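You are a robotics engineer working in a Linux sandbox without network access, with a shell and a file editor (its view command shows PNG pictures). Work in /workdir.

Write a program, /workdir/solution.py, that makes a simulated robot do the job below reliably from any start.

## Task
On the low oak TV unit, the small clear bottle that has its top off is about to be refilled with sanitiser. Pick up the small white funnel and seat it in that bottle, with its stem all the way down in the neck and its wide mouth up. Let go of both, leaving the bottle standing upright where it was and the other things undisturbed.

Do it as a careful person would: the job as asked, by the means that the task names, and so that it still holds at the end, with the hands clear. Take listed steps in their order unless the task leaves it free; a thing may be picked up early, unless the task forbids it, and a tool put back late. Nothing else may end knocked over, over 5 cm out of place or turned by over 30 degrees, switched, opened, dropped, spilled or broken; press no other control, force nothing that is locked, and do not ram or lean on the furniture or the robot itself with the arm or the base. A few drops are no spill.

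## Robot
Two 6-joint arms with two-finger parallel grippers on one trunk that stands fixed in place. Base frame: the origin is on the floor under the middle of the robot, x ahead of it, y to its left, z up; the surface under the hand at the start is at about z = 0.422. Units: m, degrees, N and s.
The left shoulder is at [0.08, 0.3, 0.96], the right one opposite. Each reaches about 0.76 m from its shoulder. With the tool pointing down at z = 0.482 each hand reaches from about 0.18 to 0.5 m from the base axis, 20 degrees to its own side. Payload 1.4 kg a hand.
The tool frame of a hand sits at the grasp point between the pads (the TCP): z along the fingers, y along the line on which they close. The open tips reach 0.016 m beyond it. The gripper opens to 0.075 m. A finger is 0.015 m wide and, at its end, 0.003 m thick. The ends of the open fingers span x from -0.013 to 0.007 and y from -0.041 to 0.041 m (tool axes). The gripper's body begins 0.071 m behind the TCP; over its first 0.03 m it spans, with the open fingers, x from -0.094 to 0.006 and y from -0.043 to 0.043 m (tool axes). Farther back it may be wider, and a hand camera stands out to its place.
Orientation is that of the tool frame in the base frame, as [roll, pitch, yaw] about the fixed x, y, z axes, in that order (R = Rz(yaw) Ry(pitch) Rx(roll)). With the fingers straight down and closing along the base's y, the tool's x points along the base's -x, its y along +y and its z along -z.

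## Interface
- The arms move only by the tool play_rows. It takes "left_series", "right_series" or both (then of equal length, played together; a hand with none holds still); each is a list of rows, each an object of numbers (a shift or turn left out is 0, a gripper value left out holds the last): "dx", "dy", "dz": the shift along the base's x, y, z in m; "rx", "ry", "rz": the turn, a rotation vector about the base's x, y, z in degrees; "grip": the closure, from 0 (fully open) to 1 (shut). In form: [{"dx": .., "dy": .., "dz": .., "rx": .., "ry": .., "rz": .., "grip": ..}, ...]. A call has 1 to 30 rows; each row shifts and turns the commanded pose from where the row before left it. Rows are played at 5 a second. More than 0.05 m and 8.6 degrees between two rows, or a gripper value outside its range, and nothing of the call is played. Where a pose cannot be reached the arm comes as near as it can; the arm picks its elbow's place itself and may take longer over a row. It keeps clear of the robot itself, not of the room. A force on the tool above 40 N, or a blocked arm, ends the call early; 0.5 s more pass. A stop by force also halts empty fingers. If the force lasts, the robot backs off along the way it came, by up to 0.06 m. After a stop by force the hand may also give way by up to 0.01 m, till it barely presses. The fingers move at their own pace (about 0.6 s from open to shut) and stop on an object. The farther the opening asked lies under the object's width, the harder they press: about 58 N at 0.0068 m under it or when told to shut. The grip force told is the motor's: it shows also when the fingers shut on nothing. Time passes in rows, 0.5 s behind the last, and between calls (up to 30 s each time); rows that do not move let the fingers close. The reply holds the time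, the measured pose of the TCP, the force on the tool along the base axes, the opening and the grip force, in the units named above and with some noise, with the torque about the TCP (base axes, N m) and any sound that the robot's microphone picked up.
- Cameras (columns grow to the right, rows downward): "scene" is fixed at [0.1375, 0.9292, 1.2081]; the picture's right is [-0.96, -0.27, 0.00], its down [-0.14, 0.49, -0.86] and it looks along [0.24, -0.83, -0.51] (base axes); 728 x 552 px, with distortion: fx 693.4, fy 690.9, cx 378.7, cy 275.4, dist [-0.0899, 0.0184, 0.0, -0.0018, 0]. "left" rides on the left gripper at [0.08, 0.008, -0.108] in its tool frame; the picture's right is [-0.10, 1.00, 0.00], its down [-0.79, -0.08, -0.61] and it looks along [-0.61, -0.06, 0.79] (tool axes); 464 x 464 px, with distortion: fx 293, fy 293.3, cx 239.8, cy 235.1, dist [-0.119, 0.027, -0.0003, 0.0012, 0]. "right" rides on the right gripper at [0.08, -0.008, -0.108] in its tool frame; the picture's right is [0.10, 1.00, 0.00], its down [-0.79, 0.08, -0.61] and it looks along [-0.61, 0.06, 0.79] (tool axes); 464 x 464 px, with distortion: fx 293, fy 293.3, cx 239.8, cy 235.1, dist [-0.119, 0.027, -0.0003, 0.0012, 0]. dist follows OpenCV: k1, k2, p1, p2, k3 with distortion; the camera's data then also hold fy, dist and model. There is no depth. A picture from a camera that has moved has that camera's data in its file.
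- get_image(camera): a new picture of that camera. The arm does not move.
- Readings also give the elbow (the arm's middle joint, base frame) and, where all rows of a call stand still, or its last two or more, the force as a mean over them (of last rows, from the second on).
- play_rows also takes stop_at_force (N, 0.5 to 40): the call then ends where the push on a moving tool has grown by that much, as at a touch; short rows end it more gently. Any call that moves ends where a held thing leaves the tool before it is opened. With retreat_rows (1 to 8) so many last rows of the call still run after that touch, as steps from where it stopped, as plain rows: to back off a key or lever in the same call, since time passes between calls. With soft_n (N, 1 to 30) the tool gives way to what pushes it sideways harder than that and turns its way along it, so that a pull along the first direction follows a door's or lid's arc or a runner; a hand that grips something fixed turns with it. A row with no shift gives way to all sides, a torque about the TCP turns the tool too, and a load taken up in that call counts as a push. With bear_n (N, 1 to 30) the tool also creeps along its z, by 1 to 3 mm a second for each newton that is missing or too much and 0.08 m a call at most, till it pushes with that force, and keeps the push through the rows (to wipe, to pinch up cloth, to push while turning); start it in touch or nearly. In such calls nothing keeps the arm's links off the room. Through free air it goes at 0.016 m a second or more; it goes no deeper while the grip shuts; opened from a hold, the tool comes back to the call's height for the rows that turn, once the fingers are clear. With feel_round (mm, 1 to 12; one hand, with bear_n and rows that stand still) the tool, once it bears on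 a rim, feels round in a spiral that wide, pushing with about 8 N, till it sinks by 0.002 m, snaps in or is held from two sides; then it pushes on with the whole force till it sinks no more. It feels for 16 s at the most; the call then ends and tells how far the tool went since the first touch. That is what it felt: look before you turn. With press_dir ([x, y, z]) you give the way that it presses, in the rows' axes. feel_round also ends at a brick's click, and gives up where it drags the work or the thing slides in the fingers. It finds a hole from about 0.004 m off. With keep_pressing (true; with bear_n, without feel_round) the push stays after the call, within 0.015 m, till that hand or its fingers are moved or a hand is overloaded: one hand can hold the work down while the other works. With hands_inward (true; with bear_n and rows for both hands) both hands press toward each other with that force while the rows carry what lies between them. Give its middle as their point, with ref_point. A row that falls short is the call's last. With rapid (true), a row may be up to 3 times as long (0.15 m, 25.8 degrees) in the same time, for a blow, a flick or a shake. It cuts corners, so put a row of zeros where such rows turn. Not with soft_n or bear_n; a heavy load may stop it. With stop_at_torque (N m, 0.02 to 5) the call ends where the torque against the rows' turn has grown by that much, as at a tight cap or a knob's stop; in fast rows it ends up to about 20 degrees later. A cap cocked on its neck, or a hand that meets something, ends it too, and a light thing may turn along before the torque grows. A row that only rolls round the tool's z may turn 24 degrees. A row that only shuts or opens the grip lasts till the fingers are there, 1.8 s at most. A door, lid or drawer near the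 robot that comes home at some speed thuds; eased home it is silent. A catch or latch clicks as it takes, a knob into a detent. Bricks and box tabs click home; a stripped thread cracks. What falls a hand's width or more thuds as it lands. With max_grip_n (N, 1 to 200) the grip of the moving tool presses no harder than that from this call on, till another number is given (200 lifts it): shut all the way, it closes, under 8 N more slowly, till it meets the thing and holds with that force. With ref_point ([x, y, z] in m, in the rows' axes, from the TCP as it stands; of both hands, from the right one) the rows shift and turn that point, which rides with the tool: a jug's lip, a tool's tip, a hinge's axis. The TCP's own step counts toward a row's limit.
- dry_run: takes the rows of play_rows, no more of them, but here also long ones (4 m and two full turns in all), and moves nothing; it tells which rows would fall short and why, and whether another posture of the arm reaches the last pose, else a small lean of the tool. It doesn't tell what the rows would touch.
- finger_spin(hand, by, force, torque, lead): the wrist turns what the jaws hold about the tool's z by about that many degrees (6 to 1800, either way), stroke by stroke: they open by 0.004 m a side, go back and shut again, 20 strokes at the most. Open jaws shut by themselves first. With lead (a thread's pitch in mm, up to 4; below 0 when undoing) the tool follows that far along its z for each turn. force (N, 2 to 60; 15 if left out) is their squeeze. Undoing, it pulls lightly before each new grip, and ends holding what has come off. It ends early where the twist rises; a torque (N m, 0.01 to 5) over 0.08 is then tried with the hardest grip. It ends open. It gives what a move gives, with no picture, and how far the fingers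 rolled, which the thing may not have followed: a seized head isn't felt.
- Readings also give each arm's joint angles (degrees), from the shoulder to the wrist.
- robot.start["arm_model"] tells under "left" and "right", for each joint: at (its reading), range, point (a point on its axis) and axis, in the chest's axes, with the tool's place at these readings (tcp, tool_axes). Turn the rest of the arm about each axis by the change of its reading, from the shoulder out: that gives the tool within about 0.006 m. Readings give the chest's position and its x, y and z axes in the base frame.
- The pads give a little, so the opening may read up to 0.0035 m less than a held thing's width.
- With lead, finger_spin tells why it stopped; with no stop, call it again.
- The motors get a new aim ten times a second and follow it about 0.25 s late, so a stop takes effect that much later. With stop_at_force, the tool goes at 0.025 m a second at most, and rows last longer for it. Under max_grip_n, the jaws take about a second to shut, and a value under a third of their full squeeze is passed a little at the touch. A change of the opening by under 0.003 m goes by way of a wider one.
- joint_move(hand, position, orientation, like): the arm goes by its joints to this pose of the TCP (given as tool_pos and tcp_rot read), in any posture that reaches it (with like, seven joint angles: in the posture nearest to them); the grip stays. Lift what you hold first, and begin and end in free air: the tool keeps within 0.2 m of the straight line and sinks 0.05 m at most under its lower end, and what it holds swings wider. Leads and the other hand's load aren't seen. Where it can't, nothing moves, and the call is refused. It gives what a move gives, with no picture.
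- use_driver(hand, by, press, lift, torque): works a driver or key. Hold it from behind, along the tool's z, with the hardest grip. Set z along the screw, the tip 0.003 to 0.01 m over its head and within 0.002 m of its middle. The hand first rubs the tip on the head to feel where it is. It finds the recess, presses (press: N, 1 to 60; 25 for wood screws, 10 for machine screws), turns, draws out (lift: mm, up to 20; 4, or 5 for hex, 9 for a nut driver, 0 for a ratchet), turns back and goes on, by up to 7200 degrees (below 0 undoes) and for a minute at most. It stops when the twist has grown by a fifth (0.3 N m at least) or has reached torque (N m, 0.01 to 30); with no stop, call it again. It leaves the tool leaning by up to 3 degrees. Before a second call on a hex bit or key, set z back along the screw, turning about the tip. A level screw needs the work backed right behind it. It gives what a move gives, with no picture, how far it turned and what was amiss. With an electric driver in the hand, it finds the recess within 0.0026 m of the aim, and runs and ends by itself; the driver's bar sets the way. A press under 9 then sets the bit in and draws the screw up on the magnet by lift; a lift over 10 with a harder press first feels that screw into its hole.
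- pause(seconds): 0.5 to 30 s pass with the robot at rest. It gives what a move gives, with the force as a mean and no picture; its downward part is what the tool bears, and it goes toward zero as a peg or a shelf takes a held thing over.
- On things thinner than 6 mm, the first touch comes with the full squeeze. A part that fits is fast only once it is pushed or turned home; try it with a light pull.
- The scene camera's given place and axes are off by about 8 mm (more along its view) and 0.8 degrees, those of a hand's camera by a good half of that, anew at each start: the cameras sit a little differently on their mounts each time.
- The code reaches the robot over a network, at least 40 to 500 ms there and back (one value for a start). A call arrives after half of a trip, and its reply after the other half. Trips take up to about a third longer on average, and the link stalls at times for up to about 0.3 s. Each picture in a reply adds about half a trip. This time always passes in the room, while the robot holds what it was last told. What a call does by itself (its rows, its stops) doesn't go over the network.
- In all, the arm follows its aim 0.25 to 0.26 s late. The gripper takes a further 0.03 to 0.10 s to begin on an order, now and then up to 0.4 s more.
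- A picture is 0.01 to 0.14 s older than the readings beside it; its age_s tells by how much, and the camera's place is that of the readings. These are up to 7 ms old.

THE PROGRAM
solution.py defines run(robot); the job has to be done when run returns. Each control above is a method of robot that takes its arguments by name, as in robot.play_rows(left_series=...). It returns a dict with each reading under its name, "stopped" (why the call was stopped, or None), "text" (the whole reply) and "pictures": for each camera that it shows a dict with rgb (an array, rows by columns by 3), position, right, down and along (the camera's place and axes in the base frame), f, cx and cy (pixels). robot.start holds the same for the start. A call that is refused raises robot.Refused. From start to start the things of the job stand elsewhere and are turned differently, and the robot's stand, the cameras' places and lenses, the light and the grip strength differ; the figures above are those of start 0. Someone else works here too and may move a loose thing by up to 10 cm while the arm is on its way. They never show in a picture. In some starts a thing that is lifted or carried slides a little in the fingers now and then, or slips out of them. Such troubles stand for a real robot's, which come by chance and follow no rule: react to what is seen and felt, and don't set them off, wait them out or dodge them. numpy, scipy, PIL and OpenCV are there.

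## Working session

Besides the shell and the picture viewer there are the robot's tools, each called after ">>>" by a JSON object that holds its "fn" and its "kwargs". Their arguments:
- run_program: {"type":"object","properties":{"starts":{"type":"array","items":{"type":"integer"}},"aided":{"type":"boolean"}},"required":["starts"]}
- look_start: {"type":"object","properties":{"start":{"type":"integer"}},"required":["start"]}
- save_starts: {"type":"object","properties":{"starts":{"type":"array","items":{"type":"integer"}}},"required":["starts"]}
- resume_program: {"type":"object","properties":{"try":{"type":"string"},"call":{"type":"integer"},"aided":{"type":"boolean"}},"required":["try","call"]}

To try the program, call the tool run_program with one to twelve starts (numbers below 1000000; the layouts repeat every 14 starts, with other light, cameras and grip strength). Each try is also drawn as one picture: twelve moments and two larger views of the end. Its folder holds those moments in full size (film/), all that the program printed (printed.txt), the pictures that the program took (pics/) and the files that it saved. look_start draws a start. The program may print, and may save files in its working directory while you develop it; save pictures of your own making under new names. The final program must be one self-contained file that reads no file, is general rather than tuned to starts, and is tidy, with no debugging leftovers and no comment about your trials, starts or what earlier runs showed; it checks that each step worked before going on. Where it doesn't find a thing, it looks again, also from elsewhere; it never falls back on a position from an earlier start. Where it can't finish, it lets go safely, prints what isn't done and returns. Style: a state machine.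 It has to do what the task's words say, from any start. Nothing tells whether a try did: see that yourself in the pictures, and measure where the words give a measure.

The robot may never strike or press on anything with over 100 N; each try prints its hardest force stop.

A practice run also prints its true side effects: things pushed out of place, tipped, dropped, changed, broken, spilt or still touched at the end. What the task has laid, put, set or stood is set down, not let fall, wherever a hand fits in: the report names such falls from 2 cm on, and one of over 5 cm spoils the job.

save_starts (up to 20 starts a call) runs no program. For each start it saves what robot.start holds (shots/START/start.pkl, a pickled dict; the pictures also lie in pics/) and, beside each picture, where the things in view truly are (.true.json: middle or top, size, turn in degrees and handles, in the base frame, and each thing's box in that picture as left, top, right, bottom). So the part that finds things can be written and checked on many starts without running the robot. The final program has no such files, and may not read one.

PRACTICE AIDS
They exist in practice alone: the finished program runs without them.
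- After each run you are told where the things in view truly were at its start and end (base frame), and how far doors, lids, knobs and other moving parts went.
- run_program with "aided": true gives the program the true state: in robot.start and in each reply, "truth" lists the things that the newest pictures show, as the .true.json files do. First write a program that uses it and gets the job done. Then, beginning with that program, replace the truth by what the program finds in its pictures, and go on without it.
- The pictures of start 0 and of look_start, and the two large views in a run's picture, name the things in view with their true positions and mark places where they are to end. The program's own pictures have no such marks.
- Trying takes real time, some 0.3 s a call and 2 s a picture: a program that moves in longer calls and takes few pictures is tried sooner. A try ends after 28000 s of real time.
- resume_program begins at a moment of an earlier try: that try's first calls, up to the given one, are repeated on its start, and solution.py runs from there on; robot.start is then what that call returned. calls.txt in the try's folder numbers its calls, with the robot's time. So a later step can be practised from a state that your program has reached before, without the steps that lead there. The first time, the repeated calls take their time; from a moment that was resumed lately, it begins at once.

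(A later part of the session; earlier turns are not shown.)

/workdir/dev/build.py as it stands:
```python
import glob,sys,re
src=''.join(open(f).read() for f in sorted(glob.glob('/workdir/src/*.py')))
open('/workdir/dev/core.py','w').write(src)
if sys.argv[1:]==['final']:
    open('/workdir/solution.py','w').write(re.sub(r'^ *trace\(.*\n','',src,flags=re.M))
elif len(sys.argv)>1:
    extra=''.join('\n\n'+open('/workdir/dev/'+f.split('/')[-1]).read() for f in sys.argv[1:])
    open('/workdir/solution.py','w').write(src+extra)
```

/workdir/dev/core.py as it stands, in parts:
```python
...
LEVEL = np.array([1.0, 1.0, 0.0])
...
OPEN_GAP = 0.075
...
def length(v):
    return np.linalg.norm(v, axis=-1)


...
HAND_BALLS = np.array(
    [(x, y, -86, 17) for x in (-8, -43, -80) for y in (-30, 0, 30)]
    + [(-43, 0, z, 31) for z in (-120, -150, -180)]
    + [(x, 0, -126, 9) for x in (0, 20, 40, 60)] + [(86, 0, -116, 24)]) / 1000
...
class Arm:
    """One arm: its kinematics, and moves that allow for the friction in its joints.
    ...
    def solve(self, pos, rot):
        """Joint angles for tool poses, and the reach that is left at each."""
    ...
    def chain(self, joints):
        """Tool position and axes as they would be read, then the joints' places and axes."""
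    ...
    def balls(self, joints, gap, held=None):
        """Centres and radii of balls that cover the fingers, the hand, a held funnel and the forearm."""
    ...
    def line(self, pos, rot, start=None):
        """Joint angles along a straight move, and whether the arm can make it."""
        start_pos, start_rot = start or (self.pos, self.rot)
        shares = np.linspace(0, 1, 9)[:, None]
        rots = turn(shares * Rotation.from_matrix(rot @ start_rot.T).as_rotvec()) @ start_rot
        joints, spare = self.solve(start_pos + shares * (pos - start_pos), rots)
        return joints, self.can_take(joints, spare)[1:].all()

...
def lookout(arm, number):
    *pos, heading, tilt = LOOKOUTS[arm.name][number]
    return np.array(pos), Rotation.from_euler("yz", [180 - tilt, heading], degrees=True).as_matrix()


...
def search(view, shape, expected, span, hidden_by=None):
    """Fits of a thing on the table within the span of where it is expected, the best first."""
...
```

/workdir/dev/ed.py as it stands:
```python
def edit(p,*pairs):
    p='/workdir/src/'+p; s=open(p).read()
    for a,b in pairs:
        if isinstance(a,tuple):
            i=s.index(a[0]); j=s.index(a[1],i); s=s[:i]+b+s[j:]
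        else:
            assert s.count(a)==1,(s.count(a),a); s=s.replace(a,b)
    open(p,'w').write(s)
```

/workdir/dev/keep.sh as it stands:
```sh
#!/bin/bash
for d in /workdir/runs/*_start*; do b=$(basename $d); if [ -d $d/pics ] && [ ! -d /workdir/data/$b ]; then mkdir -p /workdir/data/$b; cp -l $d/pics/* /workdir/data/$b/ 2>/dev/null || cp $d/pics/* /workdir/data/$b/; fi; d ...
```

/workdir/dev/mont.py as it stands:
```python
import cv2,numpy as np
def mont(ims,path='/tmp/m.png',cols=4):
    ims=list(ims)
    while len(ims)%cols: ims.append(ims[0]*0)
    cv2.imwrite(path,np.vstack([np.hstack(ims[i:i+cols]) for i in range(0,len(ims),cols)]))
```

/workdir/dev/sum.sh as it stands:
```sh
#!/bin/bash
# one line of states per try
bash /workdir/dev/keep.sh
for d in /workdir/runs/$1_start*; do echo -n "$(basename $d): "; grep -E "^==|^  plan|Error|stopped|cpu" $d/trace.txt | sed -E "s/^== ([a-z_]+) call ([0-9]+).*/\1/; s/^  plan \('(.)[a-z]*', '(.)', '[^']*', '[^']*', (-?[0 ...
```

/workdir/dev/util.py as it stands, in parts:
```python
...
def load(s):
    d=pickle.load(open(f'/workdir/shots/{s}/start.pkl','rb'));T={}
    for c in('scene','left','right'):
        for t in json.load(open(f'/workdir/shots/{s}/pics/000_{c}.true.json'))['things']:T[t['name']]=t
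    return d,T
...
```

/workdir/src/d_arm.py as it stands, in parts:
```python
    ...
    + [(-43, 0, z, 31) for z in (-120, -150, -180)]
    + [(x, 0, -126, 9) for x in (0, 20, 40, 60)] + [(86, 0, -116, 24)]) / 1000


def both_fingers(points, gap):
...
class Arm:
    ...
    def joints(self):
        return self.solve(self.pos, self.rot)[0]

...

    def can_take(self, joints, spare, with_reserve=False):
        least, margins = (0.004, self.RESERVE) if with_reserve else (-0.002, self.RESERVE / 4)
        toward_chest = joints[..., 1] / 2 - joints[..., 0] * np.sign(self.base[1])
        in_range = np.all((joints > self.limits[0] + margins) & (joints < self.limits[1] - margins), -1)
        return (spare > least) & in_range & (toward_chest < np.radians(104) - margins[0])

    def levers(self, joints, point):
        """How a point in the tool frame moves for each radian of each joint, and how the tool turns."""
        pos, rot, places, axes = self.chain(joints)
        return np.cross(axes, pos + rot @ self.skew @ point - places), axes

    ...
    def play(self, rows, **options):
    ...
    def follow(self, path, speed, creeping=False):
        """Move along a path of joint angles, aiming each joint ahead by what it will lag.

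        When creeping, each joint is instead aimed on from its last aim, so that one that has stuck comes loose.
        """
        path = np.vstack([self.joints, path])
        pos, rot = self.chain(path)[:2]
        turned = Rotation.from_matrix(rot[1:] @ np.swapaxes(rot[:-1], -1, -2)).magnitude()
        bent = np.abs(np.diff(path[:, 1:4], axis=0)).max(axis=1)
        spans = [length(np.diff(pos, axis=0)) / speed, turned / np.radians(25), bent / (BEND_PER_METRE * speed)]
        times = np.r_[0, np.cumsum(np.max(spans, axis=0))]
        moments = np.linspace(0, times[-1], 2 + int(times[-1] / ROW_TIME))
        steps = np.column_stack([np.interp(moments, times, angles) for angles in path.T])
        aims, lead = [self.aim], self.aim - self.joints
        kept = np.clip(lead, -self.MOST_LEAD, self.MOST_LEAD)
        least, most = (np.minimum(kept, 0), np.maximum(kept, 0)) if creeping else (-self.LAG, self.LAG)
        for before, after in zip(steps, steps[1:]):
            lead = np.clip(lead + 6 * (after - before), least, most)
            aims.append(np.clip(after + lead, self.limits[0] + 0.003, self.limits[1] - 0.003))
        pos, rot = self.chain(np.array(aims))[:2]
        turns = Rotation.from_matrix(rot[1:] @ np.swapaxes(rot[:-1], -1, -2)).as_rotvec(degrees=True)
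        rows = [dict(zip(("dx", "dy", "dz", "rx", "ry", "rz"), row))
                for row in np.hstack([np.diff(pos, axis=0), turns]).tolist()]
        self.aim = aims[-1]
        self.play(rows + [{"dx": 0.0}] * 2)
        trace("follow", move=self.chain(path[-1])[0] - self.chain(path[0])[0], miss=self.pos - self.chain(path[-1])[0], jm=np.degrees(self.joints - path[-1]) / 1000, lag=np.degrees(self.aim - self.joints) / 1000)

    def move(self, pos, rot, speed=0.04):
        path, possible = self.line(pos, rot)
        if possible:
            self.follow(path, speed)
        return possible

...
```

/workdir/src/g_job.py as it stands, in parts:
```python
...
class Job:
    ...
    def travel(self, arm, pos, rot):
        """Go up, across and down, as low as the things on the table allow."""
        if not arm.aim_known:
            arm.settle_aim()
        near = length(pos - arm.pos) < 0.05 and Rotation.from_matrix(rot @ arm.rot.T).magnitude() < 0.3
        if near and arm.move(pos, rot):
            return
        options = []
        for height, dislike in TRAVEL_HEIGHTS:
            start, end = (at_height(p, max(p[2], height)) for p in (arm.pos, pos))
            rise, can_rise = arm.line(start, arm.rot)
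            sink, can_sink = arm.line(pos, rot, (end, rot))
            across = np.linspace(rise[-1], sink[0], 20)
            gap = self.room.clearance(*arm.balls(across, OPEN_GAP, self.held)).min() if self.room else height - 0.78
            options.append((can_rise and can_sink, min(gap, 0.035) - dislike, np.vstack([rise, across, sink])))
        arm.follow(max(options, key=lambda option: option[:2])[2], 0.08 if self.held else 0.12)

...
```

>>> {"fn": "run_program", "kwargs": {"starts": [2023], "aided": true}}

```text
start 2023: the program ran to its end; ended at 94 s after 444 calls; force stops 0; side effects: none; picture: runs/053_start2023/film.png
truly, at the start (base frame, m): small funnel middle [0.602, 0.188, 0.445], turned -130.0 degrees; small white-topped spray bottle middle [0.499, 0.015, 0.467], turned -10.0 degrees; large black pump head middle [0.409, -0.158, 0.654], slid to -0.0 (shut 0.0, open 0.014); large black pump top middle [0.405, -0.163, 0.531], turned 165.0 degrees; large black-topped pump bottle middle [0.405, -0.163, 0.52], turned 165.0 degrees; small pink pump middle [0.565, -0.005, 0.533], slid to -0.0 (shut 0.0, open 0.006); pink pump top middle [0.561, -0.001, 0.474], turned -41.0 degrees; small pink-topped lotion bottle middle [0.561, -0.001, 0.467], turned -41.0 degrees; pink spray button middle [0.623, 0.057, 0.533], slid to -0.0 (shut 0.0, open 0.005); pink spray top middle [0.623, 0.057, 0.475], turned -35.0 degrees; small pink-topped spray bottle middle [0.623, 0.057, 0.467], turned -35.0 degrees
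truly, at the end (base frame, m): small funnel middle [0.602, 0.188, 0.445], turned -130.0 degrees; small white-topped spray bottle middle [0.499, 0.015, 0.467], turned -10.0 degrees; large black pump head middle [0.409, -0.158, 0.654], slid to -0.0 (shut 0.0, open 0.014); large black pump top middle [0.405, -0.163, 0.531], turned 165.0 degrees; large black-topped pump bottle middle [0.405, -0.163, 0.52], turned 165.0 degrees
truly, parts that move: large black pump head slides from 0 (shut) to 14 (open) mm: -0 at the start, -0 to -0 on the way, -0 at the end; small pink pump slides from 0 (shut) to 6 (open) mm: -0 at the start, -0 to -0 on the way, -0 at the end; pink spray button slides from 0 (shut) to 5 (open) mm: -0 at the start, -0 to -0 on the way, -0 at the end
left hand would fall short: row 28, 29 (row 28: the arm would meet the robot's body; short by 0.003 m and 2.0 degrees; no clear posture reaches the last pose from here; it does with the tool turned by [-1.0, 8.0, 12.0] degrees about the base axes)
every row is in reach
every row is in reach
left hand would fall short: row 29 (row 29: the arm would meet the robot's body; short by 0.006 m and 4.0 degrees; no clear posture reaches the last pose from here; it does with the tool turned by [-3.0, 29.0, -5.0] degrees about the base axes)
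```

```bash
cd /workdir/dev; cp ../runs/053_start2023/probe.pkl ../data/probe.pkl; cat > t_trunk.py <<'E'
import pickle,re,collections,numpy as np, core
from core import *
core.trace=lambda *a,**k:None
s,out=pickle.load(open('/workdir/data/probe.pkl','rb'))
class R: start=s
arms={n:Arm(R,n) for n in('left','right')}
why=collections.Counter(); ok=[];bad=[]
for n,path,t in out:
    m=re.search(r'\(row (\d+): ([^;]*);',t)
    why[m[2] if m else t[:30]]+=1
    k=int(m[1]) if m else 30
    for j in path[1:k]: ok.append((n,j))
    if m and 'body' in m[2]: bad.append((n,path[k],path[k-1]))
print(why,len(ok),len(bad))
def B(n,j):
    c,r=arms[n].balls(j[None],OPEN_GAP); c=c[0].copy()
    if n=='right': c[:,1]*=-1
    return c,r
if __name__=='__main__':
    for n,j,_ in bad[:70]:
        c,r=B(n,j); d=length(c*LEVEL)-r; k=d.argmin()
        print(n,np.degrees(j).round(),k-len(r),(c[k]*1000).round(),round(d[k]*1000))
    C=np.array([B(n,j)[0] for n,j in ok]); r=B(*ok[0])[1]
    d=length(C*LEVEL)-r
    for z in np.arange(.45,1.15,.05):
        m=(C[...,2]>z)&(C[...,2]<z+.05)
        if m.any(): print(round(z,2),round(d[m].min()*1000), np.nonzero(m&(d==d[m].min()))[1]-len(r))
E
python3 t_trunk.py
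```

```text
Counter({"the arm would meet the robot's body": 267, 'every row is in reach': 171, 'the arm would meet the other arm': 2}) 11606 267
left [-62.  64.  99.  57.  54.  18.] -6 [171.  91. 814.] 148
left [-44.  42. 150. -41.  20. -92.] -7 [153.  65. 768.] 142
left [-35.  24. 137. -11.   8. -56.] -7 [180.  97. 805.] 181
left [-60.  35. 143. -61.  25. -45.] -7 [143.  30. 767.] 122
left [-62.  46.  94.  58.  43. -19.] -1 [ 188.   57. 1064.] 151
left [-66.  48. 116. -38.  44.  63.] -2 [164.  65. 992.] 132
left [-68.  36. 116.  17.  39.  90.] -6 [156.  66. 868.] 124
left [ -66.   60.   92.   40.   51. -106.] -6 [180.  30. 809.] 138
left [-58.  53. 119. -59.  21.  94.] -1 [ 188.   92. 1017.] 165
left [-68.  48. 112. -44.  29.  10.] -1 [ 154.   67. 1041.] 123
left [-63.  61. 104. -36.  11. -98.] -1 [187.  55. 988.] 149
left [-55.  50. 125. -39.  -3. -74.] -7 [127. -15. 765.] 104
left [-65.  71.  91.  47.  39.  15.] -6 [169.  63. 768.] 136
left [-55.  75. 110. -63.  -5. -28.] -7 [172.  24. 616.] 150
left [-66.  46.  85.  64.  14.  95.] -1 [ 175.   39. 1080.] 134
left [-35.  20. 139. -14.   9. -28.] -7 [179. 152. 797.] 211
left [ -70.   61.   83.   12.   42. -107.] -1 [ 167.    9. 1008.] 122
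left [-63.  61. 106.   9.  45.  -6.] -6 [177.  72. 763.] 146
left [-61.  48. 120. -17.  -1.  97.] -1 [ 175.   93. 1037.] 153
left [-70.  33. 107.  29.  22.  37.] -2 [ 149.   55. 1066.] 113
left [-59.  36.  95.  34.  32. -62.] -7 [179. -40. 821.] 159
left [-58.  45. 132. -42.  32.  36.] -5 [179. 108. 848.] 164
left [-68.  49. 109. -28.  22.  -8.] -1 [ 155.   60. 1038.] 121
left [-68.  59.  90.  48.  17.  77.] -6 [171.  24. 824.] 127
left [-62.  37. 120.  41.  49.  35.] -2 [ 171.   88. 1030.] 147
left [-61.  38. 133. -27.  26.  17.] -4 [167. 106. 920.] 153
left [-69.  62.  84.  36.  24.  71.] -1 [ 173.   13. 1001.] 128
left [-64.  41. 120.  -3.  41.  21.] -2 [ 167.   82. 1017.] 141
left [-64.  69.  98. -23.  27.  50.] -1 [188.  40. 955.] 147
left [-62.  57. 106. -44.  21. -17.] -1 [ 187.   61. 1007.] 152
left [-62.  40. 118.  23.  38.  17.] -1 [ 168.   99. 1068.] 151
left [-72.  43. 104.  15.  50.  92.] -1 [ 140.   58. 1067.] 106
left [-64.  60. 104. -17.  24. -24.] -7 [162.  28. 664.] 141
left [-65.  59.  98. -21.  22.  55.] -1 [ 178.   41. 1002.] 138
left [-59.  23. 118.  22.   4.  78.] -2 [ 173.  113. 1086.] 161
left [ -65.   63.   99.  -16.   25. -108.] -1 [179.  40. 985.] 139
left [-62.  43. 126. -10.  55.  75.] -3 [171.  90. 954.] 148
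left [-52.  68. 119. -52.  24.  86.] -4 [206. 114. 810.] 190
left [-64.  55. 102.  35.  46.  77.] -6 [176.  66. 817.] 143
left [-60.  66. 110. -13.   9.  78.] -6 [183.  86. 728.] 157
left [-65.  56. 103. -25.  19. -49.] -1 [ 177.   51. 1013.] 139
left [-54.  31. 107.  21.  -1. -20.] -7 [173.  64. 840.] 160
left [-63.  45. 119.  11.  22.  82.] -1 [ 165.   90. 1050.] 143
left [-72.  48.  95.  18.  51. -15.] -1 [ 147.   38. 1055.] 106
left [-63.  26. 138. -41.  11. -14.] -7 [151.  71. 778.] 143
left [-62.  50. 110.  16.  60. -88.] -6 [177.  76. 815.] 148
left [-37.  54. 139. -44.  27. -56.] -7 [177. 120. 687.] 190
left [-63.  58. 103. -39.  53. -75.] -1 [ 184.   52. 1004.] 146
left [-58.  17. 126.  21.  10.  89.] -3 [ 177.  114. 1051.] 166
left [-60.  51. 117. -45.  23. -14.] -1 [ 183.   87. 1027.] 158
left [-64.  36. 101.  41.  36. -10.] -1 [ 166.   81. 1101.] 139
left [-68.  56.  98.  -4.  18.  81.] -1 [ 166.   38. 1017.] 126
left [-51.  47. 136. -28.  24.  25.] -5 [181. 152. 843.] 191
left [-49.  30. 120.   1.   9. -73.] -7 [179. -13. 826.] 155
left [-59.  62. 114. -32.  31.  16.] -1 [196.  78. 985.] 166
left [-68.  50.  72.  62.  43. -26.] -1 [ 174.   15. 1078.] 130
left [-58.  41.  95.  26.  16. -39.] -7 [175.  -5. 810.] 151
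left [-52.  44. 112.  68.  39.  90.] -6 [190. 131. 906.] 186
left [-29.  25. 124.  23.   7. -27.] -7 [180. 173. 837.] 226
left [-38.  22. 119.  30.   9. -51.] -7 [174.  93. 858.] 173
left [-61.  56. 112.  23.  62. 112.] -6 [168. 106. 798.] 154
left [-56.  38. 140. -31.  36.  11.] -4 [169. 140. 917.] 175
left [-64.  42. 110.  36.  50.  57.] -1 [ 169.   82. 1066.] 142
left [-22.  24. 132.  13.  21. -18.] -7 [176. 232. 813.] 267
left [-36.  32. 119.  20.   2. -46.] -7 [178. 102. 822.] 181
left [-64.  49. 116. -33.  19.  22.] -1 [ 166.   78. 1036.] 139
left [-50.  72. 119. -23.  47. -11.] -6 [178. 160. 709.] 195
left [-61.  51. 117.  -8.  65. -97.] -1 [ 180.   86. 1029.] 154
left [-55.  33. 116.  12. -21.  98.] -44 [159.  22. 793.] 161
left [-53.  37. 137. -20.  51.   5.] -4 [183. 139. 918.] 184
0.45 157 [-7]
0.5 111 [-7]
0.55 129 [-7]
0.6 131 [-7]
0.65 116 [-7]
0.7 125 [-7]
0.75 112 [-7]
0.8 121 [-6]
0.85 115 [-5]
0.9 115 [-4]
0.95 108 [-3]
1.0 102 [-2]
1.05 102 [-1]
1.1 127 [-1]
```

```bash
cd /workdir/dev; cat > t_trunk2.py <<'E'
from t_trunk import *
from scipy.optimize import differential_evolution
r=B(*ok[0])[1]
sel=np.arange(len(r))>=len(r)-len(HAND_BALLS)-6
G=np.array([B(n,j)[0][sel] for n,j in ok]); W=np.array([B(n,j)[0][sel] for n,j,_ in bad]); r=r[sel]
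G=G[(G[...,0]-r).min(1)<.19]
print(len(G),len(W),len(r))
def clear(C,p):
    X,Y,Z,Rc,cam,fore,wr=p
    rr=r.copy(); rr[-7]+=cam; rr[-4:]+=fore; rr[-6:-4]+=wr
    q=np.stack([C[...,0]-X,np.abs(C[...,1])-Y,Z-C[...,2]],-1)
    box=length(np.maximum(q,0))+np.minimum(q.max(-1),0)
    col=length(C[...,:2])-Rc
    return (np.minimum(box,col)-rr).min(-1)
def loss(p):
    return np.maximum(-clear(G,p),0).sum()*1+np.maximum(clear(W,p),0).sum()*3
res=differential_evolution(loss,[(.08,.17),(.1,.35),(.5,.9),(.05,.17),(-.02,.05),(-.03,.03),(-.03,.03)],seed=1,maxiter=60,popsize=12,tol=1e-3)
p=res.x; print(p.round(4),res.fun)
print('bad',np.percentile(clear(W,p)*1000,[0,5,25,50,75,90,95,99,100]).round(1)); print('ok',np.sort(clear(G,p)*1000)[[0,1,2,5,10,20,50,100,200]].round(1))
for i in np.argsort(-clear(W,p))[:14]:
    k=(W[i][:,0]-r).argmin(); print(bad[i][0],np.degrees(bad[i][1]).round(),k-len(r),(W[i][k]*1000).round(),round(clear(W[i],p)*1000))
j=arms['right'].solve(np.array([.3294,-.0399,.6099]),Rotation.from_euler('xyz',[143,23.3,117],degrees=True).as_matrix())[0]
print(np.degrees(j).round(),clear(B('right',j)[0][sel],p))
E
python3 t_trunk2.py
```

```text
Counter({"the arm would meet the robot's body": 267, 'every row is in reach': 171, 'the arm would meet the other arm': 2}) 11606 267
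6124 267 23
[ 1.463e-01  2.630e-01  7.799e-01  1.233e-01  7.500e-03 -3.000e-02
  5.000e-04] 7.074142971550176
bad [-52.  -34.6 -16.6  -2.1   7.2  16.2  20.8  28.3  31.5]
ok [-42.7 -42.1 -41.5 -34.2 -30.7 -28.2 -20.2 -13.9  -5.9]
left [-59.  75. 106. -52.  49. 100.] -4 [200.  69. 777.] 32
right [ 51.  73. 116. -52.   7. -75.] -4 [206. 119. 786.] 29
right [ 61.  80. 100. -21.  -0. -63.] -6 [182.  77. 664.] 29
right [ 54.  71. 113. -53.  -3.  17.] -4 [208.  94. 796.] 28
right [ 64.  75.  94. -44.  22. -73.] -1 [189.  36. 931.] 28
left [-58.  56.  82.  71.  -1.  79.] -17 [189.  11. 797.] 26
right [ 69.  67.  37.  84.  -2. -43.] -1 [ 189.  -38. 1036.] 25
right [ 59.  61. 111. -53.  -1.  -2.] -1 [197.  73. 987.] 25
right [ 66.  57.  57.  89.  -4. -90.] -1 [ 195.   -5. 1064.] 25
right [ 61.  57. 108. -46. -19. -73.] -1 [ 188.   64. 1006.] 24
left [-62.  57. 106. -44.  21. -17.] -1 [ 187.   61. 1007.] 24
left [-61.  56. 110. -42. -31.  95.] -1 [ 189.   71. 1011.] 24
left [-63.  57. 103. -40.  -9.  81.] -1 [ 183.   54. 1010.] 22
left [-63.  58. 103. -39.  53. -75.] -1 [ 184.   52. 1004.] 21
[ 52.  66. 117. -32. -33.  99.] 0.017646368002163695
```

```bash
cd /workdir/dev; cat > t_trunk3.py <<'E'
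from t_trunk import *
import cv2
def pts(n,j):
    a=arms[n]; pos,rot,pl,ax=a.chain(j); c=B(n,j)[0]
    pl=pl.copy()
    if n=='right': pl[:,1]*=-1
    return np.array([pl[2],(pl[2]+pl[3])/2,pl[3],c[-6],c[-7],c[-17]])
G=np.array([pts(n,j) for n,j in ok]); W=np.array([pts(n,j) for n,j,_ in bad])
img=np.full((1000,1500,3),255,np.uint8)
for k,name in enumerate(['elbow','midfore','bend','motor','cam','body']):
    for row,(c,lo) in enumerate(((1,-.15),(2,.5))):
        def P(p): return int(k*250+(p[0]-.05)*1000), int(row*500+490-(p[c]-lo)*(1000 if c==1 else 650))
        for p in G[:,k]:
            if p[0]<.3: cv2.circle(img,P(p),1,(0,170,0),-1)
        for p in W[:,k]:
            if p[0]<.3: cv2.circle(img,P(p),2,(0,0,255),-1)
        for x in (.1,.15,.2,.25): cv2.line(img,(k*250+int((x-.05)*1000),row*500),(k*250+int((x-.05)*1000),row*500+500),(200,200,200))
        for v in np.arange(lo,lo+.8,.1):
            q=P([.05,v,v]); 
            if q[1]>row*500: cv2.putText(img,'%.2f'%v,q,0,.35,(0,0,0))
    cv2.putText(img,name,(k*250+60,15),0,.6,(0,0,0))
cv2.imwrite('/tmp/m.png',img)
E
python3 t_trunk3.py
```

```text
Counter({"the arm would meet the robot's body": 267, 'every row is in reach': 171, 'the arm would meet the other arm': 2}) 11606 267
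```

View /tmp/m.png

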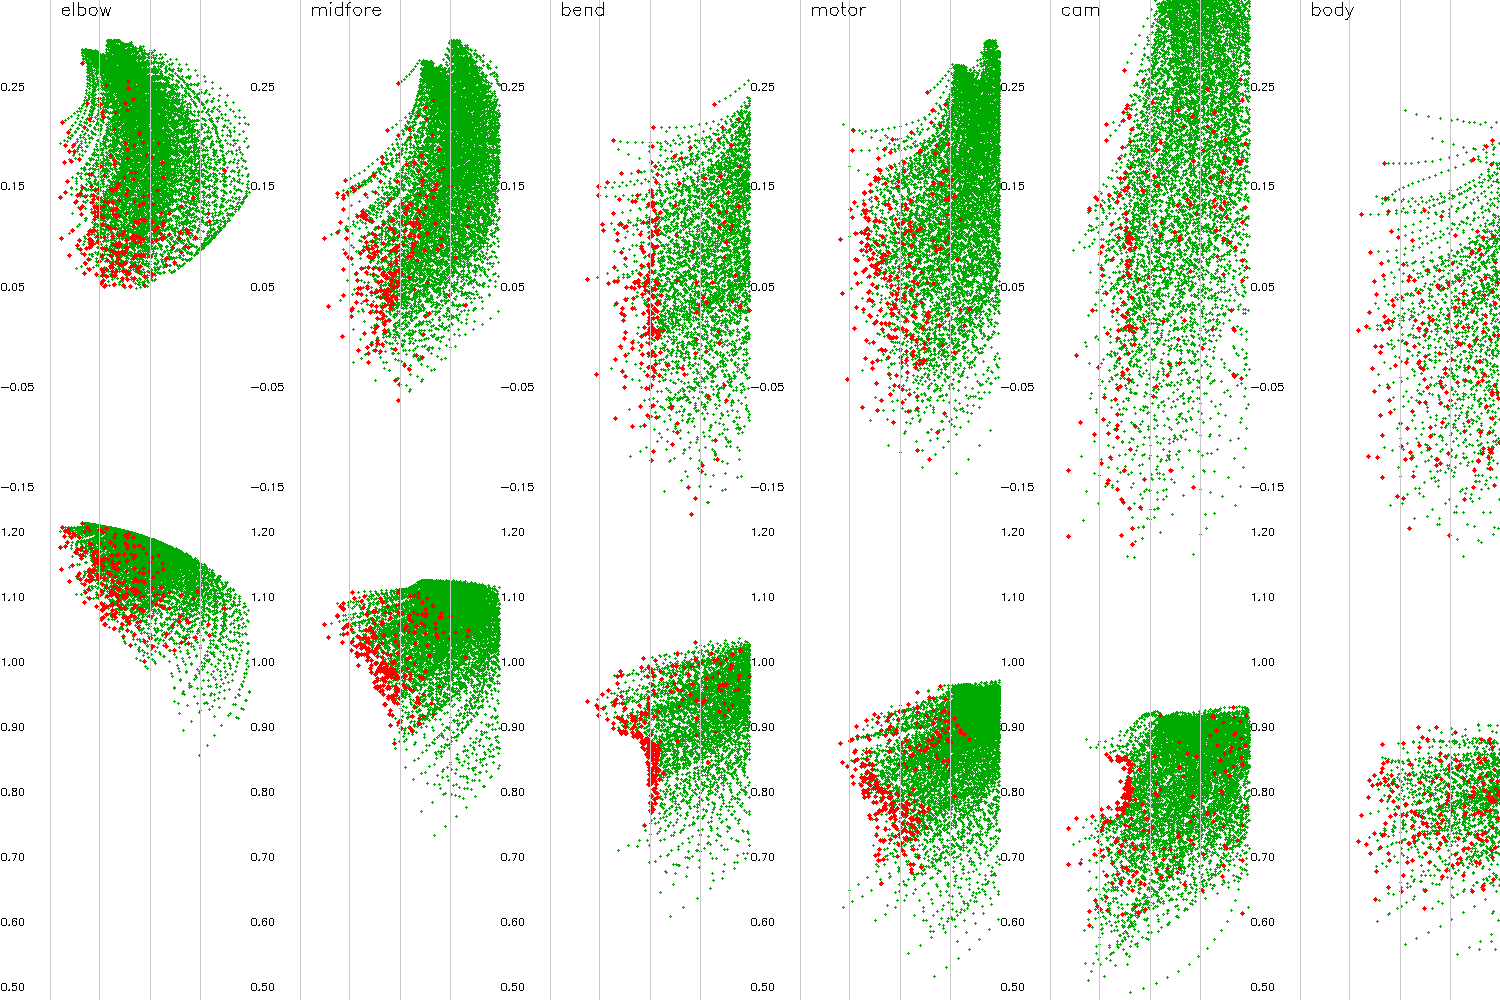

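```bash
cd /workdir/dev; cat > t_trunk4.py <<'E'
from t_trunk import *
from scipy.optimize import differential_evolution
def pts(n,j):
    a=arms[n]; pos,rot,pl,ax=a.chain(j); c=B(n,j)[0]
    pl=pl.copy()
    if n=='right': pl[:,1]*=-1
    return np.array([pl[2]*.5+pl[3]*.5,pl[2]*.25+pl[3]*.75,pl[3],c[-6],c[-7],c[-17],pl[2]*.75+pl[3]*.25,pl[2]])
G=np.array([pts(n,j) for n,j in ok]); W=np.array([pts(n,j) for n,j,_ in bad])
G=G[G[...,[0,1,2,3,4,5],0].min(1)<.23]
def ledge(C,X=.15,Y=.26,Z0=.79,Z1=.84):
    q=np.stack([C[...,0]-X,np.abs(C[...,1])-Y,np.maximum(Z0-C[...,2],C[...,2]-Z1)],-1)
    return length(np.maximum(q,0))+np.minimum(q.max(-1),0)
for Z0,Z1 in ((.79,.84),(.78,.85),(.8,.83),(.78,.83),(.79,.85)):
    print(Z0,Z1,np.percentile(ledge(G,Z0=Z0,Z1=Z1),0.02,axis=0).round(3))
m=(ledge(W)<np.array([0,.045,.062,.05,.036,.03,0,0])).any(1)
print(m.sum(),len(W))
for w,b in list(zip(W[~m],[b for b,k in zip(bad,m) if not k]))[:45]: print(np.degrees(b[1]).round(),(w[[7,0,2,4]]*1000).round().astype(int).tolist())
pickle.dump((G,W[~m]),open('/tmp/gw.pkl','wb'))
E
python3 t_trunk4.py
```

```text
Counter({"the arm would meet the robot's body": 267, 'every row is in reach': 171, 'the arm would meet the other arm': 2}) 11606 267
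0.79 0.84 [0.056 0.046 0.059 0.011 0.023 0.029 0.086 0.103]
0.78 0.85 [0.056 0.045 0.056 0.01  0.015 0.029 0.082 0.1  ]
0.8 0.83 [0.061 0.048 0.059 0.011 0.027 0.029 0.09  0.109]
0.78 0.83 [0.061 0.045 0.056 0.011 0.015 0.029 0.09  0.109]
0.79 0.85 [0.056 0.046 0.058 0.01  0.019 0.029 0.082 0.1  ]
239 267
[-66.  46.  85.  64.  14.  95.] [[144, 110, 1145], [183, 21, 1063], [222, -67, 982], [343, -1, 890]]
[-59.  23. 118.  22.   4.  78.] [[123, 195, 1203], [165, 126, 1105], [206, 58, 1007], [322, 118, 889]]
[-58.  17. 126.  21.  10.  89.] [[112, 217, 1212], [153, 153, 1111], [194, 89, 1010], [323, 139, 913]]
[-60.  51. 117. -45.  23. -14.] [[173, 105, 1126], [186, 83, 1002], [199, 60, 879], [213, 19, 701]]
[-52.  44. 112.  68.  39.  90.] [[185, 138, 1149], [216, 98, 1033], [247, 57, 918], [339, 156, 897]]
[-55.  33. 116.  12. -21.  98.] [[154, 164, 1180], [191, 112, 1071], [227, 60, 962], [351, 58, 810]]
[-63.  57. 103. -40.  -9.  81.] [[168, 85, 1105], [187, 46, 987], [206, 8, 868], [364, -41, 779]]
[-67.  46.  75.  37. -19.  92.] [[142, 108, 1144], [185, 8, 1081], [228, -92, 1017], [352, -112, 868]]
[-68.  61.  53.  89.   9.  61.] [[153, 67, 1088], [196, -40, 1036], [239, -147, 985], [313, -10, 911]]
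[-53.  37. 107.  65.  22.  73.] [[168, 156, 1169], [212, 96, 1067], [257, 37, 965], [323, 173, 919]]
[-61.  56. 110. -42. -31.  95.] [[177, 93, 1109], [192, 65, 987], [208, 37, 864], [361, -60, 773]]
[-61.  68.  77.  94.  23.  88.] [[189, 69, 1058], [223, 6, 954], [258, -57, 850], [350, 65, 819]]
[-61.  56. 109. -50.  23. -83.] [[177, 92, 1108], [193, 64, 986], [208, 37, 864], [195, -140, 775]]
[-53.  41. 108.  67.  30.  64.] [[176, 146, 1159], [215, 94, 1050], [253, 43, 942], [305, 184, 927]]
[-58.  56.  82.  71.  -1.  79.] [[185, 98, 1109], [230, 26, 1015], [274, -46, 922], [339, 91, 823]]
[ 68.  40.  93.  16.   4. -88.] [[131, 126, 1164], [166, 40, 1078], [201, -46, 993], [343, -59, 876]]
[ 69.  67.  37.  84.  -2. -43.] [[154, 54, 1062], [198, -60, 1030], [242, -174, 998], [285, -37, 893]]
[ 56.  50. 122. -38. -19.  -7.] [[184, 114, 1128], [193, 99, 1003], [203, 85, 878], [225, 107, 704]]
[ 66.  52. 106. -30. -24.  66.] [[152, 92, 1123], [172, 48, 1007], [191, 3, 890], [151, -123, 745]]
[ 66.  57.  57.  89.  -4. -90.] [[158, 80, 1105], [204, -26, 1054], [251, -131, 1003], [355, -36, 899]]
[ 60.  27. 121.   9.   0. -47.] [[130, 180, 1196], [164, 122, 1089], [198, 64, 982], [264, 140, 833]]
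[ 66.  64.  76.  92. -29. -43.] [[163, 64, 1076], [195, -10, 979], [227, -83, 882], [274, 65, 912]]
[ 66.  38.  98.  28.  -8. -63.] [[132, 134, 1169], [168, 53, 1078], [203, -27, 988], [304, 45, 868]]
[ 63.  38. 113. -27.  15. -54.] [[143, 137, 1168], [170, 83, 1058], [198, 28, 948], [315, -6, 802]]
[ 55.  50. 124. -31.  -4. -80.] [[187, 117, 1130], [194, 106, 1004], [202, 96, 879], [338, 129, 773]]
[ 56.  46. 128. -57.  13. -69.] [[177, 126, 1144], [184, 116, 1019], [191, 105, 893], [343, 71, 785]]
[ 45.  21. 131.  36. -21. -75.] [[140, 220, 1207], [183, 177, 1097], [226, 135, 986], [291, 261, 914]]
[ 62.  22. 129.  -4. -11. -71.] [[115, 195, 1205], [143, 141, 1094], [172, 87, 984], [295, 132, 877]]
```

```bash
cd /workdir/dev; python3 - <<'E'
from ed import edit
edit('d_arm.py',
('''    + [(x, 0, -126, 9) for x in (0, 20, 40, 60)] + [(86, 0, -116, 24)]) / 1000
''','''    + [(x, 0, -126, 9) for x in (0, 20, 40, 60)] + [(86, 0, -116, 24)]) / 1000
CHEST = np.array([(-0.15, -0.26, 0.79), (0.15, 0.26, 1.2)])  # corners of a box round the robot's upper body
'''),
(('    def can_take(self','    def levers('),
'''    def chest_gap(self, joints):
        """How far the forearm, the wrist and the camera stay from the robot's chest."""
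        pos, rot, places, _ = self.chain(joints)
        elbow, bend = places[..., 2, :], places[..., 3, :]
        parts = np.stack([(elbow + bend) / 2, bend, pos + rot @ HAND_BALLS[-1, :3]], -2)
        return np.min(length(parts - np.clip(parts, *CHEST)) - [0.045, 0.062, 0.036], axis=-1)

    def can_take(self, joints, spare, with_reserve=False):
        least, margins = (0.004, self.RESERVE) if with_reserve else (-0.002, self.RESERVE / 4)
        toward_chest = joints[..., 1] / 2 - joints[..., 0] * np.sign(self.base[1])
        in_range = np.all((joints > self.limits[0] + margins) & (joints < self.limits[1] - margins), -1)
        clear = (toward_chest < np.radians(104) - margins[0]) & (self.chest_gap(joints) > 0.015 * with_reserve)
        return (spare > least) & in_range & clear

'''))
E
python3 build.py; cat > t_trunk5.py <<'E'
from t_trunk import *
import glob
g=np.array([arms[n].chest_gap(j) for n,j in ok]); w=np.array([arms[n].chest_gap(j) for n,j,_ in bad])
print((w>0).sum(),np.sort(w)[-14:].round(3),(g<0).mean())
for (n,j,_),x in zip(bad,w):
    if x>0: print(np.degrees(j).round(),arms[n].chain(j)[0].round(2),round(x,3))
for n in arms:
    for k in range(3): print(n,k,arms[n].chest_gap(arms[n].solve(*lookout(arms[n],k))[0]).round(3))
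for f in sorted(glob.glob('/workdir/runs/0[2-5]*/log.pkl')):
    L=pickle.load(open(f,'rb')); best=(1,)
    for i,(name,k,r) in enumerate(L['log']):
        for n in arms:
            if n+'_series' in k and n+'_tool_pos' in r:
                x=arms[n].chest_gap(arms[n].solve(np.array(r[n+'_tool_pos']),Rotation.from_euler('xyz',r[n+'_tcp_rot'],degrees=True).as_matrix())[0])
                best=min(best,(round(float(x),3),i,n,r[n+'_tool_pos']))
    if best[0]<.02: print(f.split('/')[-2],best)
E
python3 t_trunk5.py; cat t_plans.py | head -30
```

```text
Counter({"the arm would meet the robot's body": 267, 'every row is in reach': 171, 'the arm would meet the other arm': 2}) 11606 267
10 [-0.003 -0.003 -0.002 -0.001  0.     0.001  0.002  0.003  0.009  0.017
  0.02   0.021  0.028  0.035] 0.06815440289505428
[-62.  64.  99.  57.  54.  18.] [0.28 0.2  0.74] 0.002
[-52.  44. 112.  68.  39.  90.] [0.28 0.24 0.79] 0.021
[-68.  61.  53.  89.   9.  61.] [ 0.26 -0.02  0.78] 0.001
[-53.  37. 107.  65.  22.  73.] [0.27 0.19 0.79] 0.017
[-61.  68.  77.  94.  23.  88.] [0.26 0.15 0.74] 0.028
[-53.  41. 108.  67.  30.  64.] [0.27 0.22 0.79] 0.02
[-58.  56.  82.  71.  -1.  79.] [0.24 0.08 0.71] 0.035
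[ 69.  67.  37.  84.  -2. -43.] [0.25 0.1  0.77] 0.003
[ 66.  57.  57.  89.  -4. -90.] [0.27 0.02 0.79] 0.009
[ 66.  64.  76.  92. -29. -43.] [ 0.25 -0.13  0.78] 0.0
left 0 0.067
left 1 0.144
left 2 0.075
right 0 0.033
right 1 0.096
right 2 0.169
021_start31 (0.018, 26, 'right', [0.2792, -0.3011, 0.801])
024_start27 (0.018, 328, 'right', [0.2808, -0.3004, 0.8006])
036_start83 (0.019, 202, 'right', [0.2774, -0.299, 0.7993])
051_start2002 (0.017, 82, 'right', [0.2786, -0.2995, 0.8005])
052_start2016 (0.018, 34, 'right', [0.2804, -0.2995, 0.8003])
052_start2023 (-0.001, 138, 'right', [0.3288, -0.0382, 0.6098])
from t_why import *
import core
msgs=[]
core.trace=lambda tag,**k: msgs.append(k) if tag=='cost' else None
for s in range(14):
    room,arms=room_of(s)
    for a in arms: a.table_error=-.005
    msgs.clear(); t=time.time(); leg=core.plan(room,arms,[]); t=time.time()-t
    out=[]
    for tg in (room.funnel,leg.target):
        pos,rot=best_pose(room,leg.arm,leg.grip,tg); cam=pos+rot@leg.arm.camera_pos
        foot=tg.pos-UP*(0 if on_table(tg) else .1); pts=cam+np.linspace(0,1,30)[:,None]*(foot-cam)
        out.append('cam %s sight %.0f'%((cam*1000).round(),1000*room.clearance(pts,0,on_table(tg))))
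    print(s,leg.arm.name,name(leg.grip),(leg.target.pos*1000).round(),float(msgs[-1]['total']),*out,'%.1fs'%t)
```

```bash
cd /workdir/dev; python3 - <<'E'
from ed import edit
edit('d_arm.py',
('''        self.play(rows + [{"dx": 0.0}] * 2)
''','''        try:
            self.play(rows + [{"dx": 0.0}] * 2)
        except Stopped as stop:
            come = steps[:length(steps - self.joints).argmin()]
            if str(stop) == "out of reach" and len(come) > 1:  # go back a little, or the next move may be barred too
                self.follow(come[:-7:-1], speed / 2)
            raise
'''))
E
python3 build.py; cat resume.py; timeout 500 python3 t_plans.py | cut -c1-150; cat > nochest.py <<'E'
CHEST = CHEST * [.1, .1, 1]
E
python3 build.py hook.py resume.py nochest.py
```

```text
_run2 = run
def run(robot):
    if "arm_model" not in robot.start or len(robot.start.get("pictures") or {}) < 3:
        base = _pk.load(open("/workdir/shots/3/start.pkl", "rb")) if "arm_model" not in robot.start else robot.start
        start = dict(base)
        start["pictures"] = {c: robot.get_image(camera=c)["pictures"][c] for c in ("left", "right", "scene")}
        start.update({k: v for k, v in robot.pause(seconds=0.5).items() if k != "pictures"})
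        class R:
            def __getattr__(self, n): return getattr(robot, n)
        r = R(); r.start = start; robot_ = r
    else:
        robot_ = robot
    _run2(robot_)
0 left A30 [486. -17. 538.] 0.3 cam [423. 196. 524.] sight 100 cam [360.   0. 593.] sight 59 0.2s
1 left A42 [354. -67. 538.] 0.2 cam [363. 131. 496.] sight 84 cam [293.  54. 565.] sight 64 0.3s
2 left A38 [479.  18. 470.] 15.4 cam [416. 182. 505.] sight 90 cam [352.  62. 505.] sight 67 8.0s
3 right A46 [435.  63. 538.] 4.9 cam [374. -23. 486.] sight 37 cam [342. -37. 555.] sight 96 0.2s
4 left A42 [453. -35. 538.] 0.4 cam [459. 225. 496.] sight 119 cam [401.  89. 565.] sight 92 0.2s
5 right A38 [541. -94. 538.] 4.0 cam [312.  18. 504.] sight 91 cam [ 525. -226.  573.] sight 41 0.2s
6 left A46 [ 414. -107.  538.] 1.7 cam [356. 135. 486.] sight 96 cam [446.  27. 555.] sight 57 0.2s
7 left A46 [499.  15. 538.] 1.4 cam [470. 224. 487.] sight 115 cam [370.  60. 556.] sight 46 0.2s
8 right A38 [557. -91. 538.] 5.1 cam [295. -59. 504.] sight 86 cam [ 524. -220.  573.] sight 44 0.2s
9 left A42 [477.  87. 538.] 1.0 cam [483. 272. 496.] sight 95 cam [361. 158. 565.] sight 113 0.2s
10 left B38+ [ 452. -163.  538.] 4.1 cam [409. 114. 500.] sight 97 cam [345. -68. 569.] sight 40 0.2s
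11 right A46 [ 626. -129.  538.] 7.3 cam [309. -43. 486.] sight 107 cam [493. -99. 555.] sight 57 0.2s
12 left A30 [330. -32. 538.] 0.6 cam [425. 150. 523.] sight 84 cam [259.  72. 592.] sight 127 0.3s
13 right B28+ [639. -97. 538.] 9.6 cam [417. -78. 527.] sight 79 cam [ 552. -197.  596.] sight 55 0.2s
```

>>> {"fn": "resume_program", "kwargs": {"try": "052_start2023", "call": 67, "aided": true}}

```text
start 2023: the program ran to its end; ended at 1008 s after 231 calls; force stops 0; side effects: none; picture: runs/054_start2023/film.png
truly, at the start (base frame, m): small funnel middle [0.602, 0.188, 0.445], turned -130.0 degrees; small white-topped spray bottle middle [0.499, 0.015, 0.467], turned -10.0 degrees; large black pump head middle [0.409, -0.158, 0.654], slid to -0.0 (shut 0.0, open 0.014); large black pump top middle [0.405, -0.163, 0.531], turned 165.0 degrees; large black-topped pump bottle middle [0.405, -0.163, 0.52], turned 165.0 degrees; small pink pump middle [0.565, -0.005, 0.533], slid to -0.0 (shut 0.0, open 0.006); pink pump top middle [0.561, -0.001, 0.474], turned -41.0 degrees; small pink-topped lotion bottle middle [0.561, -0.001, 0.467], turned -41.0 degrees; pink spray button middle [0.623, 0.057, 0.533], slid to -0.0 (shut 0.0, open 0.005); pink spray top middle [0.623, 0.057, 0.475], turned -35.0 degrees; small pink-topped spray bottle middle [0.623, 0.057, 0.467], turned -35.0 degrees
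truly, at the end (base frame, m): small funnel middle [0.498, 0.015, 0.515], turned 26.0 degrees; small white-topped spray bottle middle [0.498, 0.015, 0.467], turned -10.0 degrees; large black pump head middle [0.409, -0.158, 0.654], slid to -0.0 (shut 0.0, open 0.014); large black pump top middle [0.405, -0.163, 0.531], turned 165.0 degrees; large black-topped pump bottle middle [0.405, -0.163, 0.52], turned 165.0 degrees
truly, parts that move: large black pump head slides from 0 (shut) to 14 (open) mm: -0 at the start, -0 to -0 on the way, -0 at the end; small pink pump slides from 0 (shut) to 6 (open) mm: -0 at the start, -0 to -0 on the way, -0 at the end; pink spray button slides from 0 (shut) to 5 (open) mm: -0 at the start, -0 to -0 on the way, -0 at the end; white spray button slides from 0 (shut) to 5 (open) mm: -0 at the start, -0 to -0 on the way, -0 at the end
Done: the funnel is seated in the bottle.
```

```bash
cd /workdir; bash dev/sum.sh 054;  grep -E "^==|plan|cost|stopped|room|range" runs/054_start2023/trace.txt | sed -E "s/B \[[^']*\['.*\] \(/(/; s/ TB\[499, 15\] t0//" | cut -c1-150 | grep -vE "^== (survey|choose)" | head -90
```

```text
054_start2023: survey choose (rB48>538) approach   stopped why <run_path>.Stopped: out of reach rethink recover survey choose (rB-12>538) approach   stopped why <run_path>.Stopped: out of reach rethink recover survey choose (rB-12>538) approach   stopped why <run_path>.Stopped: out of reach rethink recover survey choose (rB48>538) approach   stopped why <run_path>.Stopped: out of reach rethink recover survey choose (rB-2>538) approach   stopped why <run_path>.Stopped: out of reach rethink recover survey choose (rB48>538) approach   stopped why <run_path>.Stopped: out of reach rethink recover survey choose (rB-2>538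) approach   stopped why <run_path>.Stopped: out of reach rethink recover survey choose (rD29>444) approach reach (rD6>444) grip carry set_down survey choose (rB18>538) approach reach (rB38>538) grip carry align enter insert check finish cpu 407 t=1001
  room F [356.2 -41.7 444.2]<yaw -120 tilt 67> (-46, np.float64(0.582))  TF[373, -24, 435] t67
  cost total 9.7 rest 0.0
  plan ('right', 'B', '[5.8 -21.4 12.8]', '[-66.2 -45.4 -59.6]', 48, '[496.4 11.1 538.5][0.0 0.0]')
== approach call 15 t=251 right [281.5 -301.6 800.7] gap 75.0 held None
  stopped why <run_path>.Stopped: out of reach
== rethink call 17 t=259 right [340.3 -105.0 640.7] gap 75.0 held None
== recover call 17 t=259 right [340.3 -105.0 640.7] gap 75.0 held None
  room F [368.1 -42.0 444.2]<yaw -120 tilt 67> (-46, np.float64(0.592))  TF[373, -24, 435] t67
  cost total 9.1 rest 0.0
  plan ('right', 'B', '[-4.6 -21.4 16.2]', '[18.5 -45.4 -87.2]', -12, '[508.2 11.7 538.5][0.0 0.0]')
== approach call 31 t=288 right [281.6 -301.7 800.4] gap 74.9 held None
  stopped why <run_path>.Stopped: out of reach
== rethink call 33 t=327 right [316.7 -49.6 778.0] gap 74.9 held None
== recover call 33 t=327 right [316.7 -49.6 778.0] gap 74.9 held None
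  room F [356.6 -39.8 444.2]<yaw -123 tilt 67> (-48, np.float64(0.572))  TF[373, -24, 435] t67
  cost total 16.7 rest 0.0
  plan ('right', 'B', '[-4.6 -21.4 16.2]', '[18.5 -45.4 -87.2]', -12, '[496.3 11.7 538.5][0.0 0.0]')
== approach call 47 t=355 right [282.0 -301.5 800.8] gap 74.7 held None
  stopped why <run_path>.Stopped: out of reach
== rethink call 49 t=393 right [329.0 -105.1 720.9] gap 74.7 held None
== recover call 49 t=393 right [329.0 -105.1 720.9] gap 74.7 held None
  room F [358.7 -40.1 444.2]<yaw -120 tilt 67> (-46, np.float64(0.582))  TF[373, -24, 435] t67
  cost total 15.6 rest 0.0
  plan ('right', 'B', '[5.8 -21.4 12.8]', '[-66.2 -45.4 -59.6]', 48, '[496.4 15.2 538.5][0.0 0.0]')
== approach call 63 t=422 right [280.9 -301.0 800.4] gap 75.0 held None
  stopped why <run_path>.Stopped: out of reach
== rethink call 65 t=460 right [338.2 -97.1 672.3] gap 75.0 held None
== recover call 65 t=460 right [338.2 -97.1 672.3] gap 75.0 held None
  room F [368.7 -40.9 444.2]<yaw -120 tilt 67> (-46, np.float64(0.588))  TF[373, -24, 435] t67
  cost total 17.9 rest 0.0
  plan ('right', 'B', '[-2.7 -21.4 16.4]', '[3.1 -45.4 -89.0]', -2, '[507.6 14.0 538.5][0.0 0.0]')
== approach call 79 t=489 right [282.0 -299.4 800.4] gap 74.9 held None
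  stopped why <run_path>.Stopped: out of reach
== rethink call 81 t=528 right [336.6 -109.2 712.6] gap 74.9 held None
== recover call 81 t=528 right [336.6 -109.2 712.6] gap 74.9 held None
  room F [358.9 -39.6 444.2]<yaw -120 tilt 67> (-46, np.float64(0.582))  TF[373, -24, 435] t67
  cost total 21.2 rest 0.0
  plan ('right', 'B', '[5.8 -21.4 12.8]', '[-66.2 -45.4 -59.6]', 48, '[498.2 15.3 538.5][0.0 0.0]')
== approach call 95 t=556 right [281.5 -301.2 800.3] gap 75.0 held None
  stopped why <run_path>.Stopped: out of reach
== rethink call 97 t=594 right [342.7 -90.7 633.9] gap 75.0 held None
== recover call 97 t=594 right [342.7 -90.7 633.9] gap 75.0 held None
  room F [358.2 -40.0 444.2]<yaw -120 tilt 67> (-46, np.float64(0.582))  TF[373, -24, 435] t67
  cost total 24.1 rest 0.0
  plan ('right', 'B', '[-2.7 -21.4 16.4]', '[3.1 -45.4 -89.0]', -2, '[496.8 15.4 538.5][0.0 0.0]')
== approach call 111 t=624 right [280.6 -299.8 800.9] gap 74.7 held None
  stopped why <run_path>.Stopped: out of reach
== rethink call 113 t=662 right [330.6 -121.7 713.5] gap 74.7 held None
== recover call 113 t=662 right [330.6 -121.7 713.5] gap 74.7 held None
  room F [370.8 -40.3 444.2]<yaw -120 tilt 67> (-48, np.float64(0.588))  TF[373, -24, 435] t67
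  cost total 28.0 rest 13.8
  plan ('right', 'D', '[5.3 -19.9 18.3]', '[-32.7 -73.2 -59.8]', 29, '[413.6 -39.9 444.2]<yaw 90 tilt 67>')
== approach call 127 t=690 right [281.8 -301.2 801.7] gap 74.9 held None
== reach call 129 t=727 right [331.1 -24.0 544.4] gap 74.9 held None
  cost total 29.9 rest 17.5
  plan ('right', 'D', '[-1.4 -19.9 20.4]', '[-6.8 -73.2 -67.8]', 6, '[387.6 -12.4 444.2]<yaw -150 tilt 67>')
== grip call 139 t=750 right [346.4 -18.1 466.8] gap 28.7 held None
== carry call 152 t=768 right [346.2 -12.9 489.0] gap 4.5 held [-1.9 -17.9 16.3]<yaw -93 tilt 144>
== set_down call 154 t=779 right [350.4 6.2 539.6] gap 4.5 held [-1.4 -18.2 15.4]<yaw -93 tilt 144>
  room F [394.1 -20.6 444.2]<yaw -150 tilt 67> (-44, np.float64(0.598))  TF[411, -8, 435] t67
  cost total 13.6 rest 0.0
  plan ('right', 'B', '[1.1 -21.4 15.9]', '[-27.5 -45.4 -84.7]', 18, '[500.2 12.9 538.5][0.0 0.0]')
== approach call 174 t=836 right [280.2 -299.9 800.6] gap 74.6 held None
== reach call 177 t=874 right [356.7 -8.8 544.9] gap 74.6 held None
  cost total 8.0 rest 0.0
  plan ('right', 'B', '[4.4 21.4 14.1]', '[-54.9 45.4 -70.2]', 38, '[497.7 21.0 538.5][0.0 0.0]')
== grip call 189 t=903 right [385.8 -0.1 466.9] gap 22.6 held None
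== carry call 196 t=914 right [385.2 0.0 486.7] gap 4.3 held [5.0 20.8 11.4]<yaw 150 tilt 135>
== align call 200 t=930 right [448.2 9.8 619.4] gap 4.3 held [4.9 20.7 11.5]<yaw 150 tilt 135>
== enter call 204 t=935 right [481.1 2.3 582.0] gap 4.3 held [4.5 20.6 12.0]<yaw 151 tilt 135>
== insert call 216 t=975 right [476.1 2.4 563.5] gap 4.3 held [4.8 20.7 11.5]<yaw 150 tilt 135>
== check call 225 t=1001 right [443.2 5.3 620.4] gap 75.1 held None
== finish call 226 t=1001 right [442.1 5.6 620.3] gap 75.1 held None
```

```bash
cd /workdir/dev; python3 - <<'E'
from ed import edit
edit('g_job.py',
('''            options.append((can_rise and can_sink, min(gap''','''            possible = can_rise and can_sink and arm.chest_gap(across).min() > 0
            options.append((possible, min(gap'''))
E
python3 build.py hook.py resume.py
```

```text
(no output)
```

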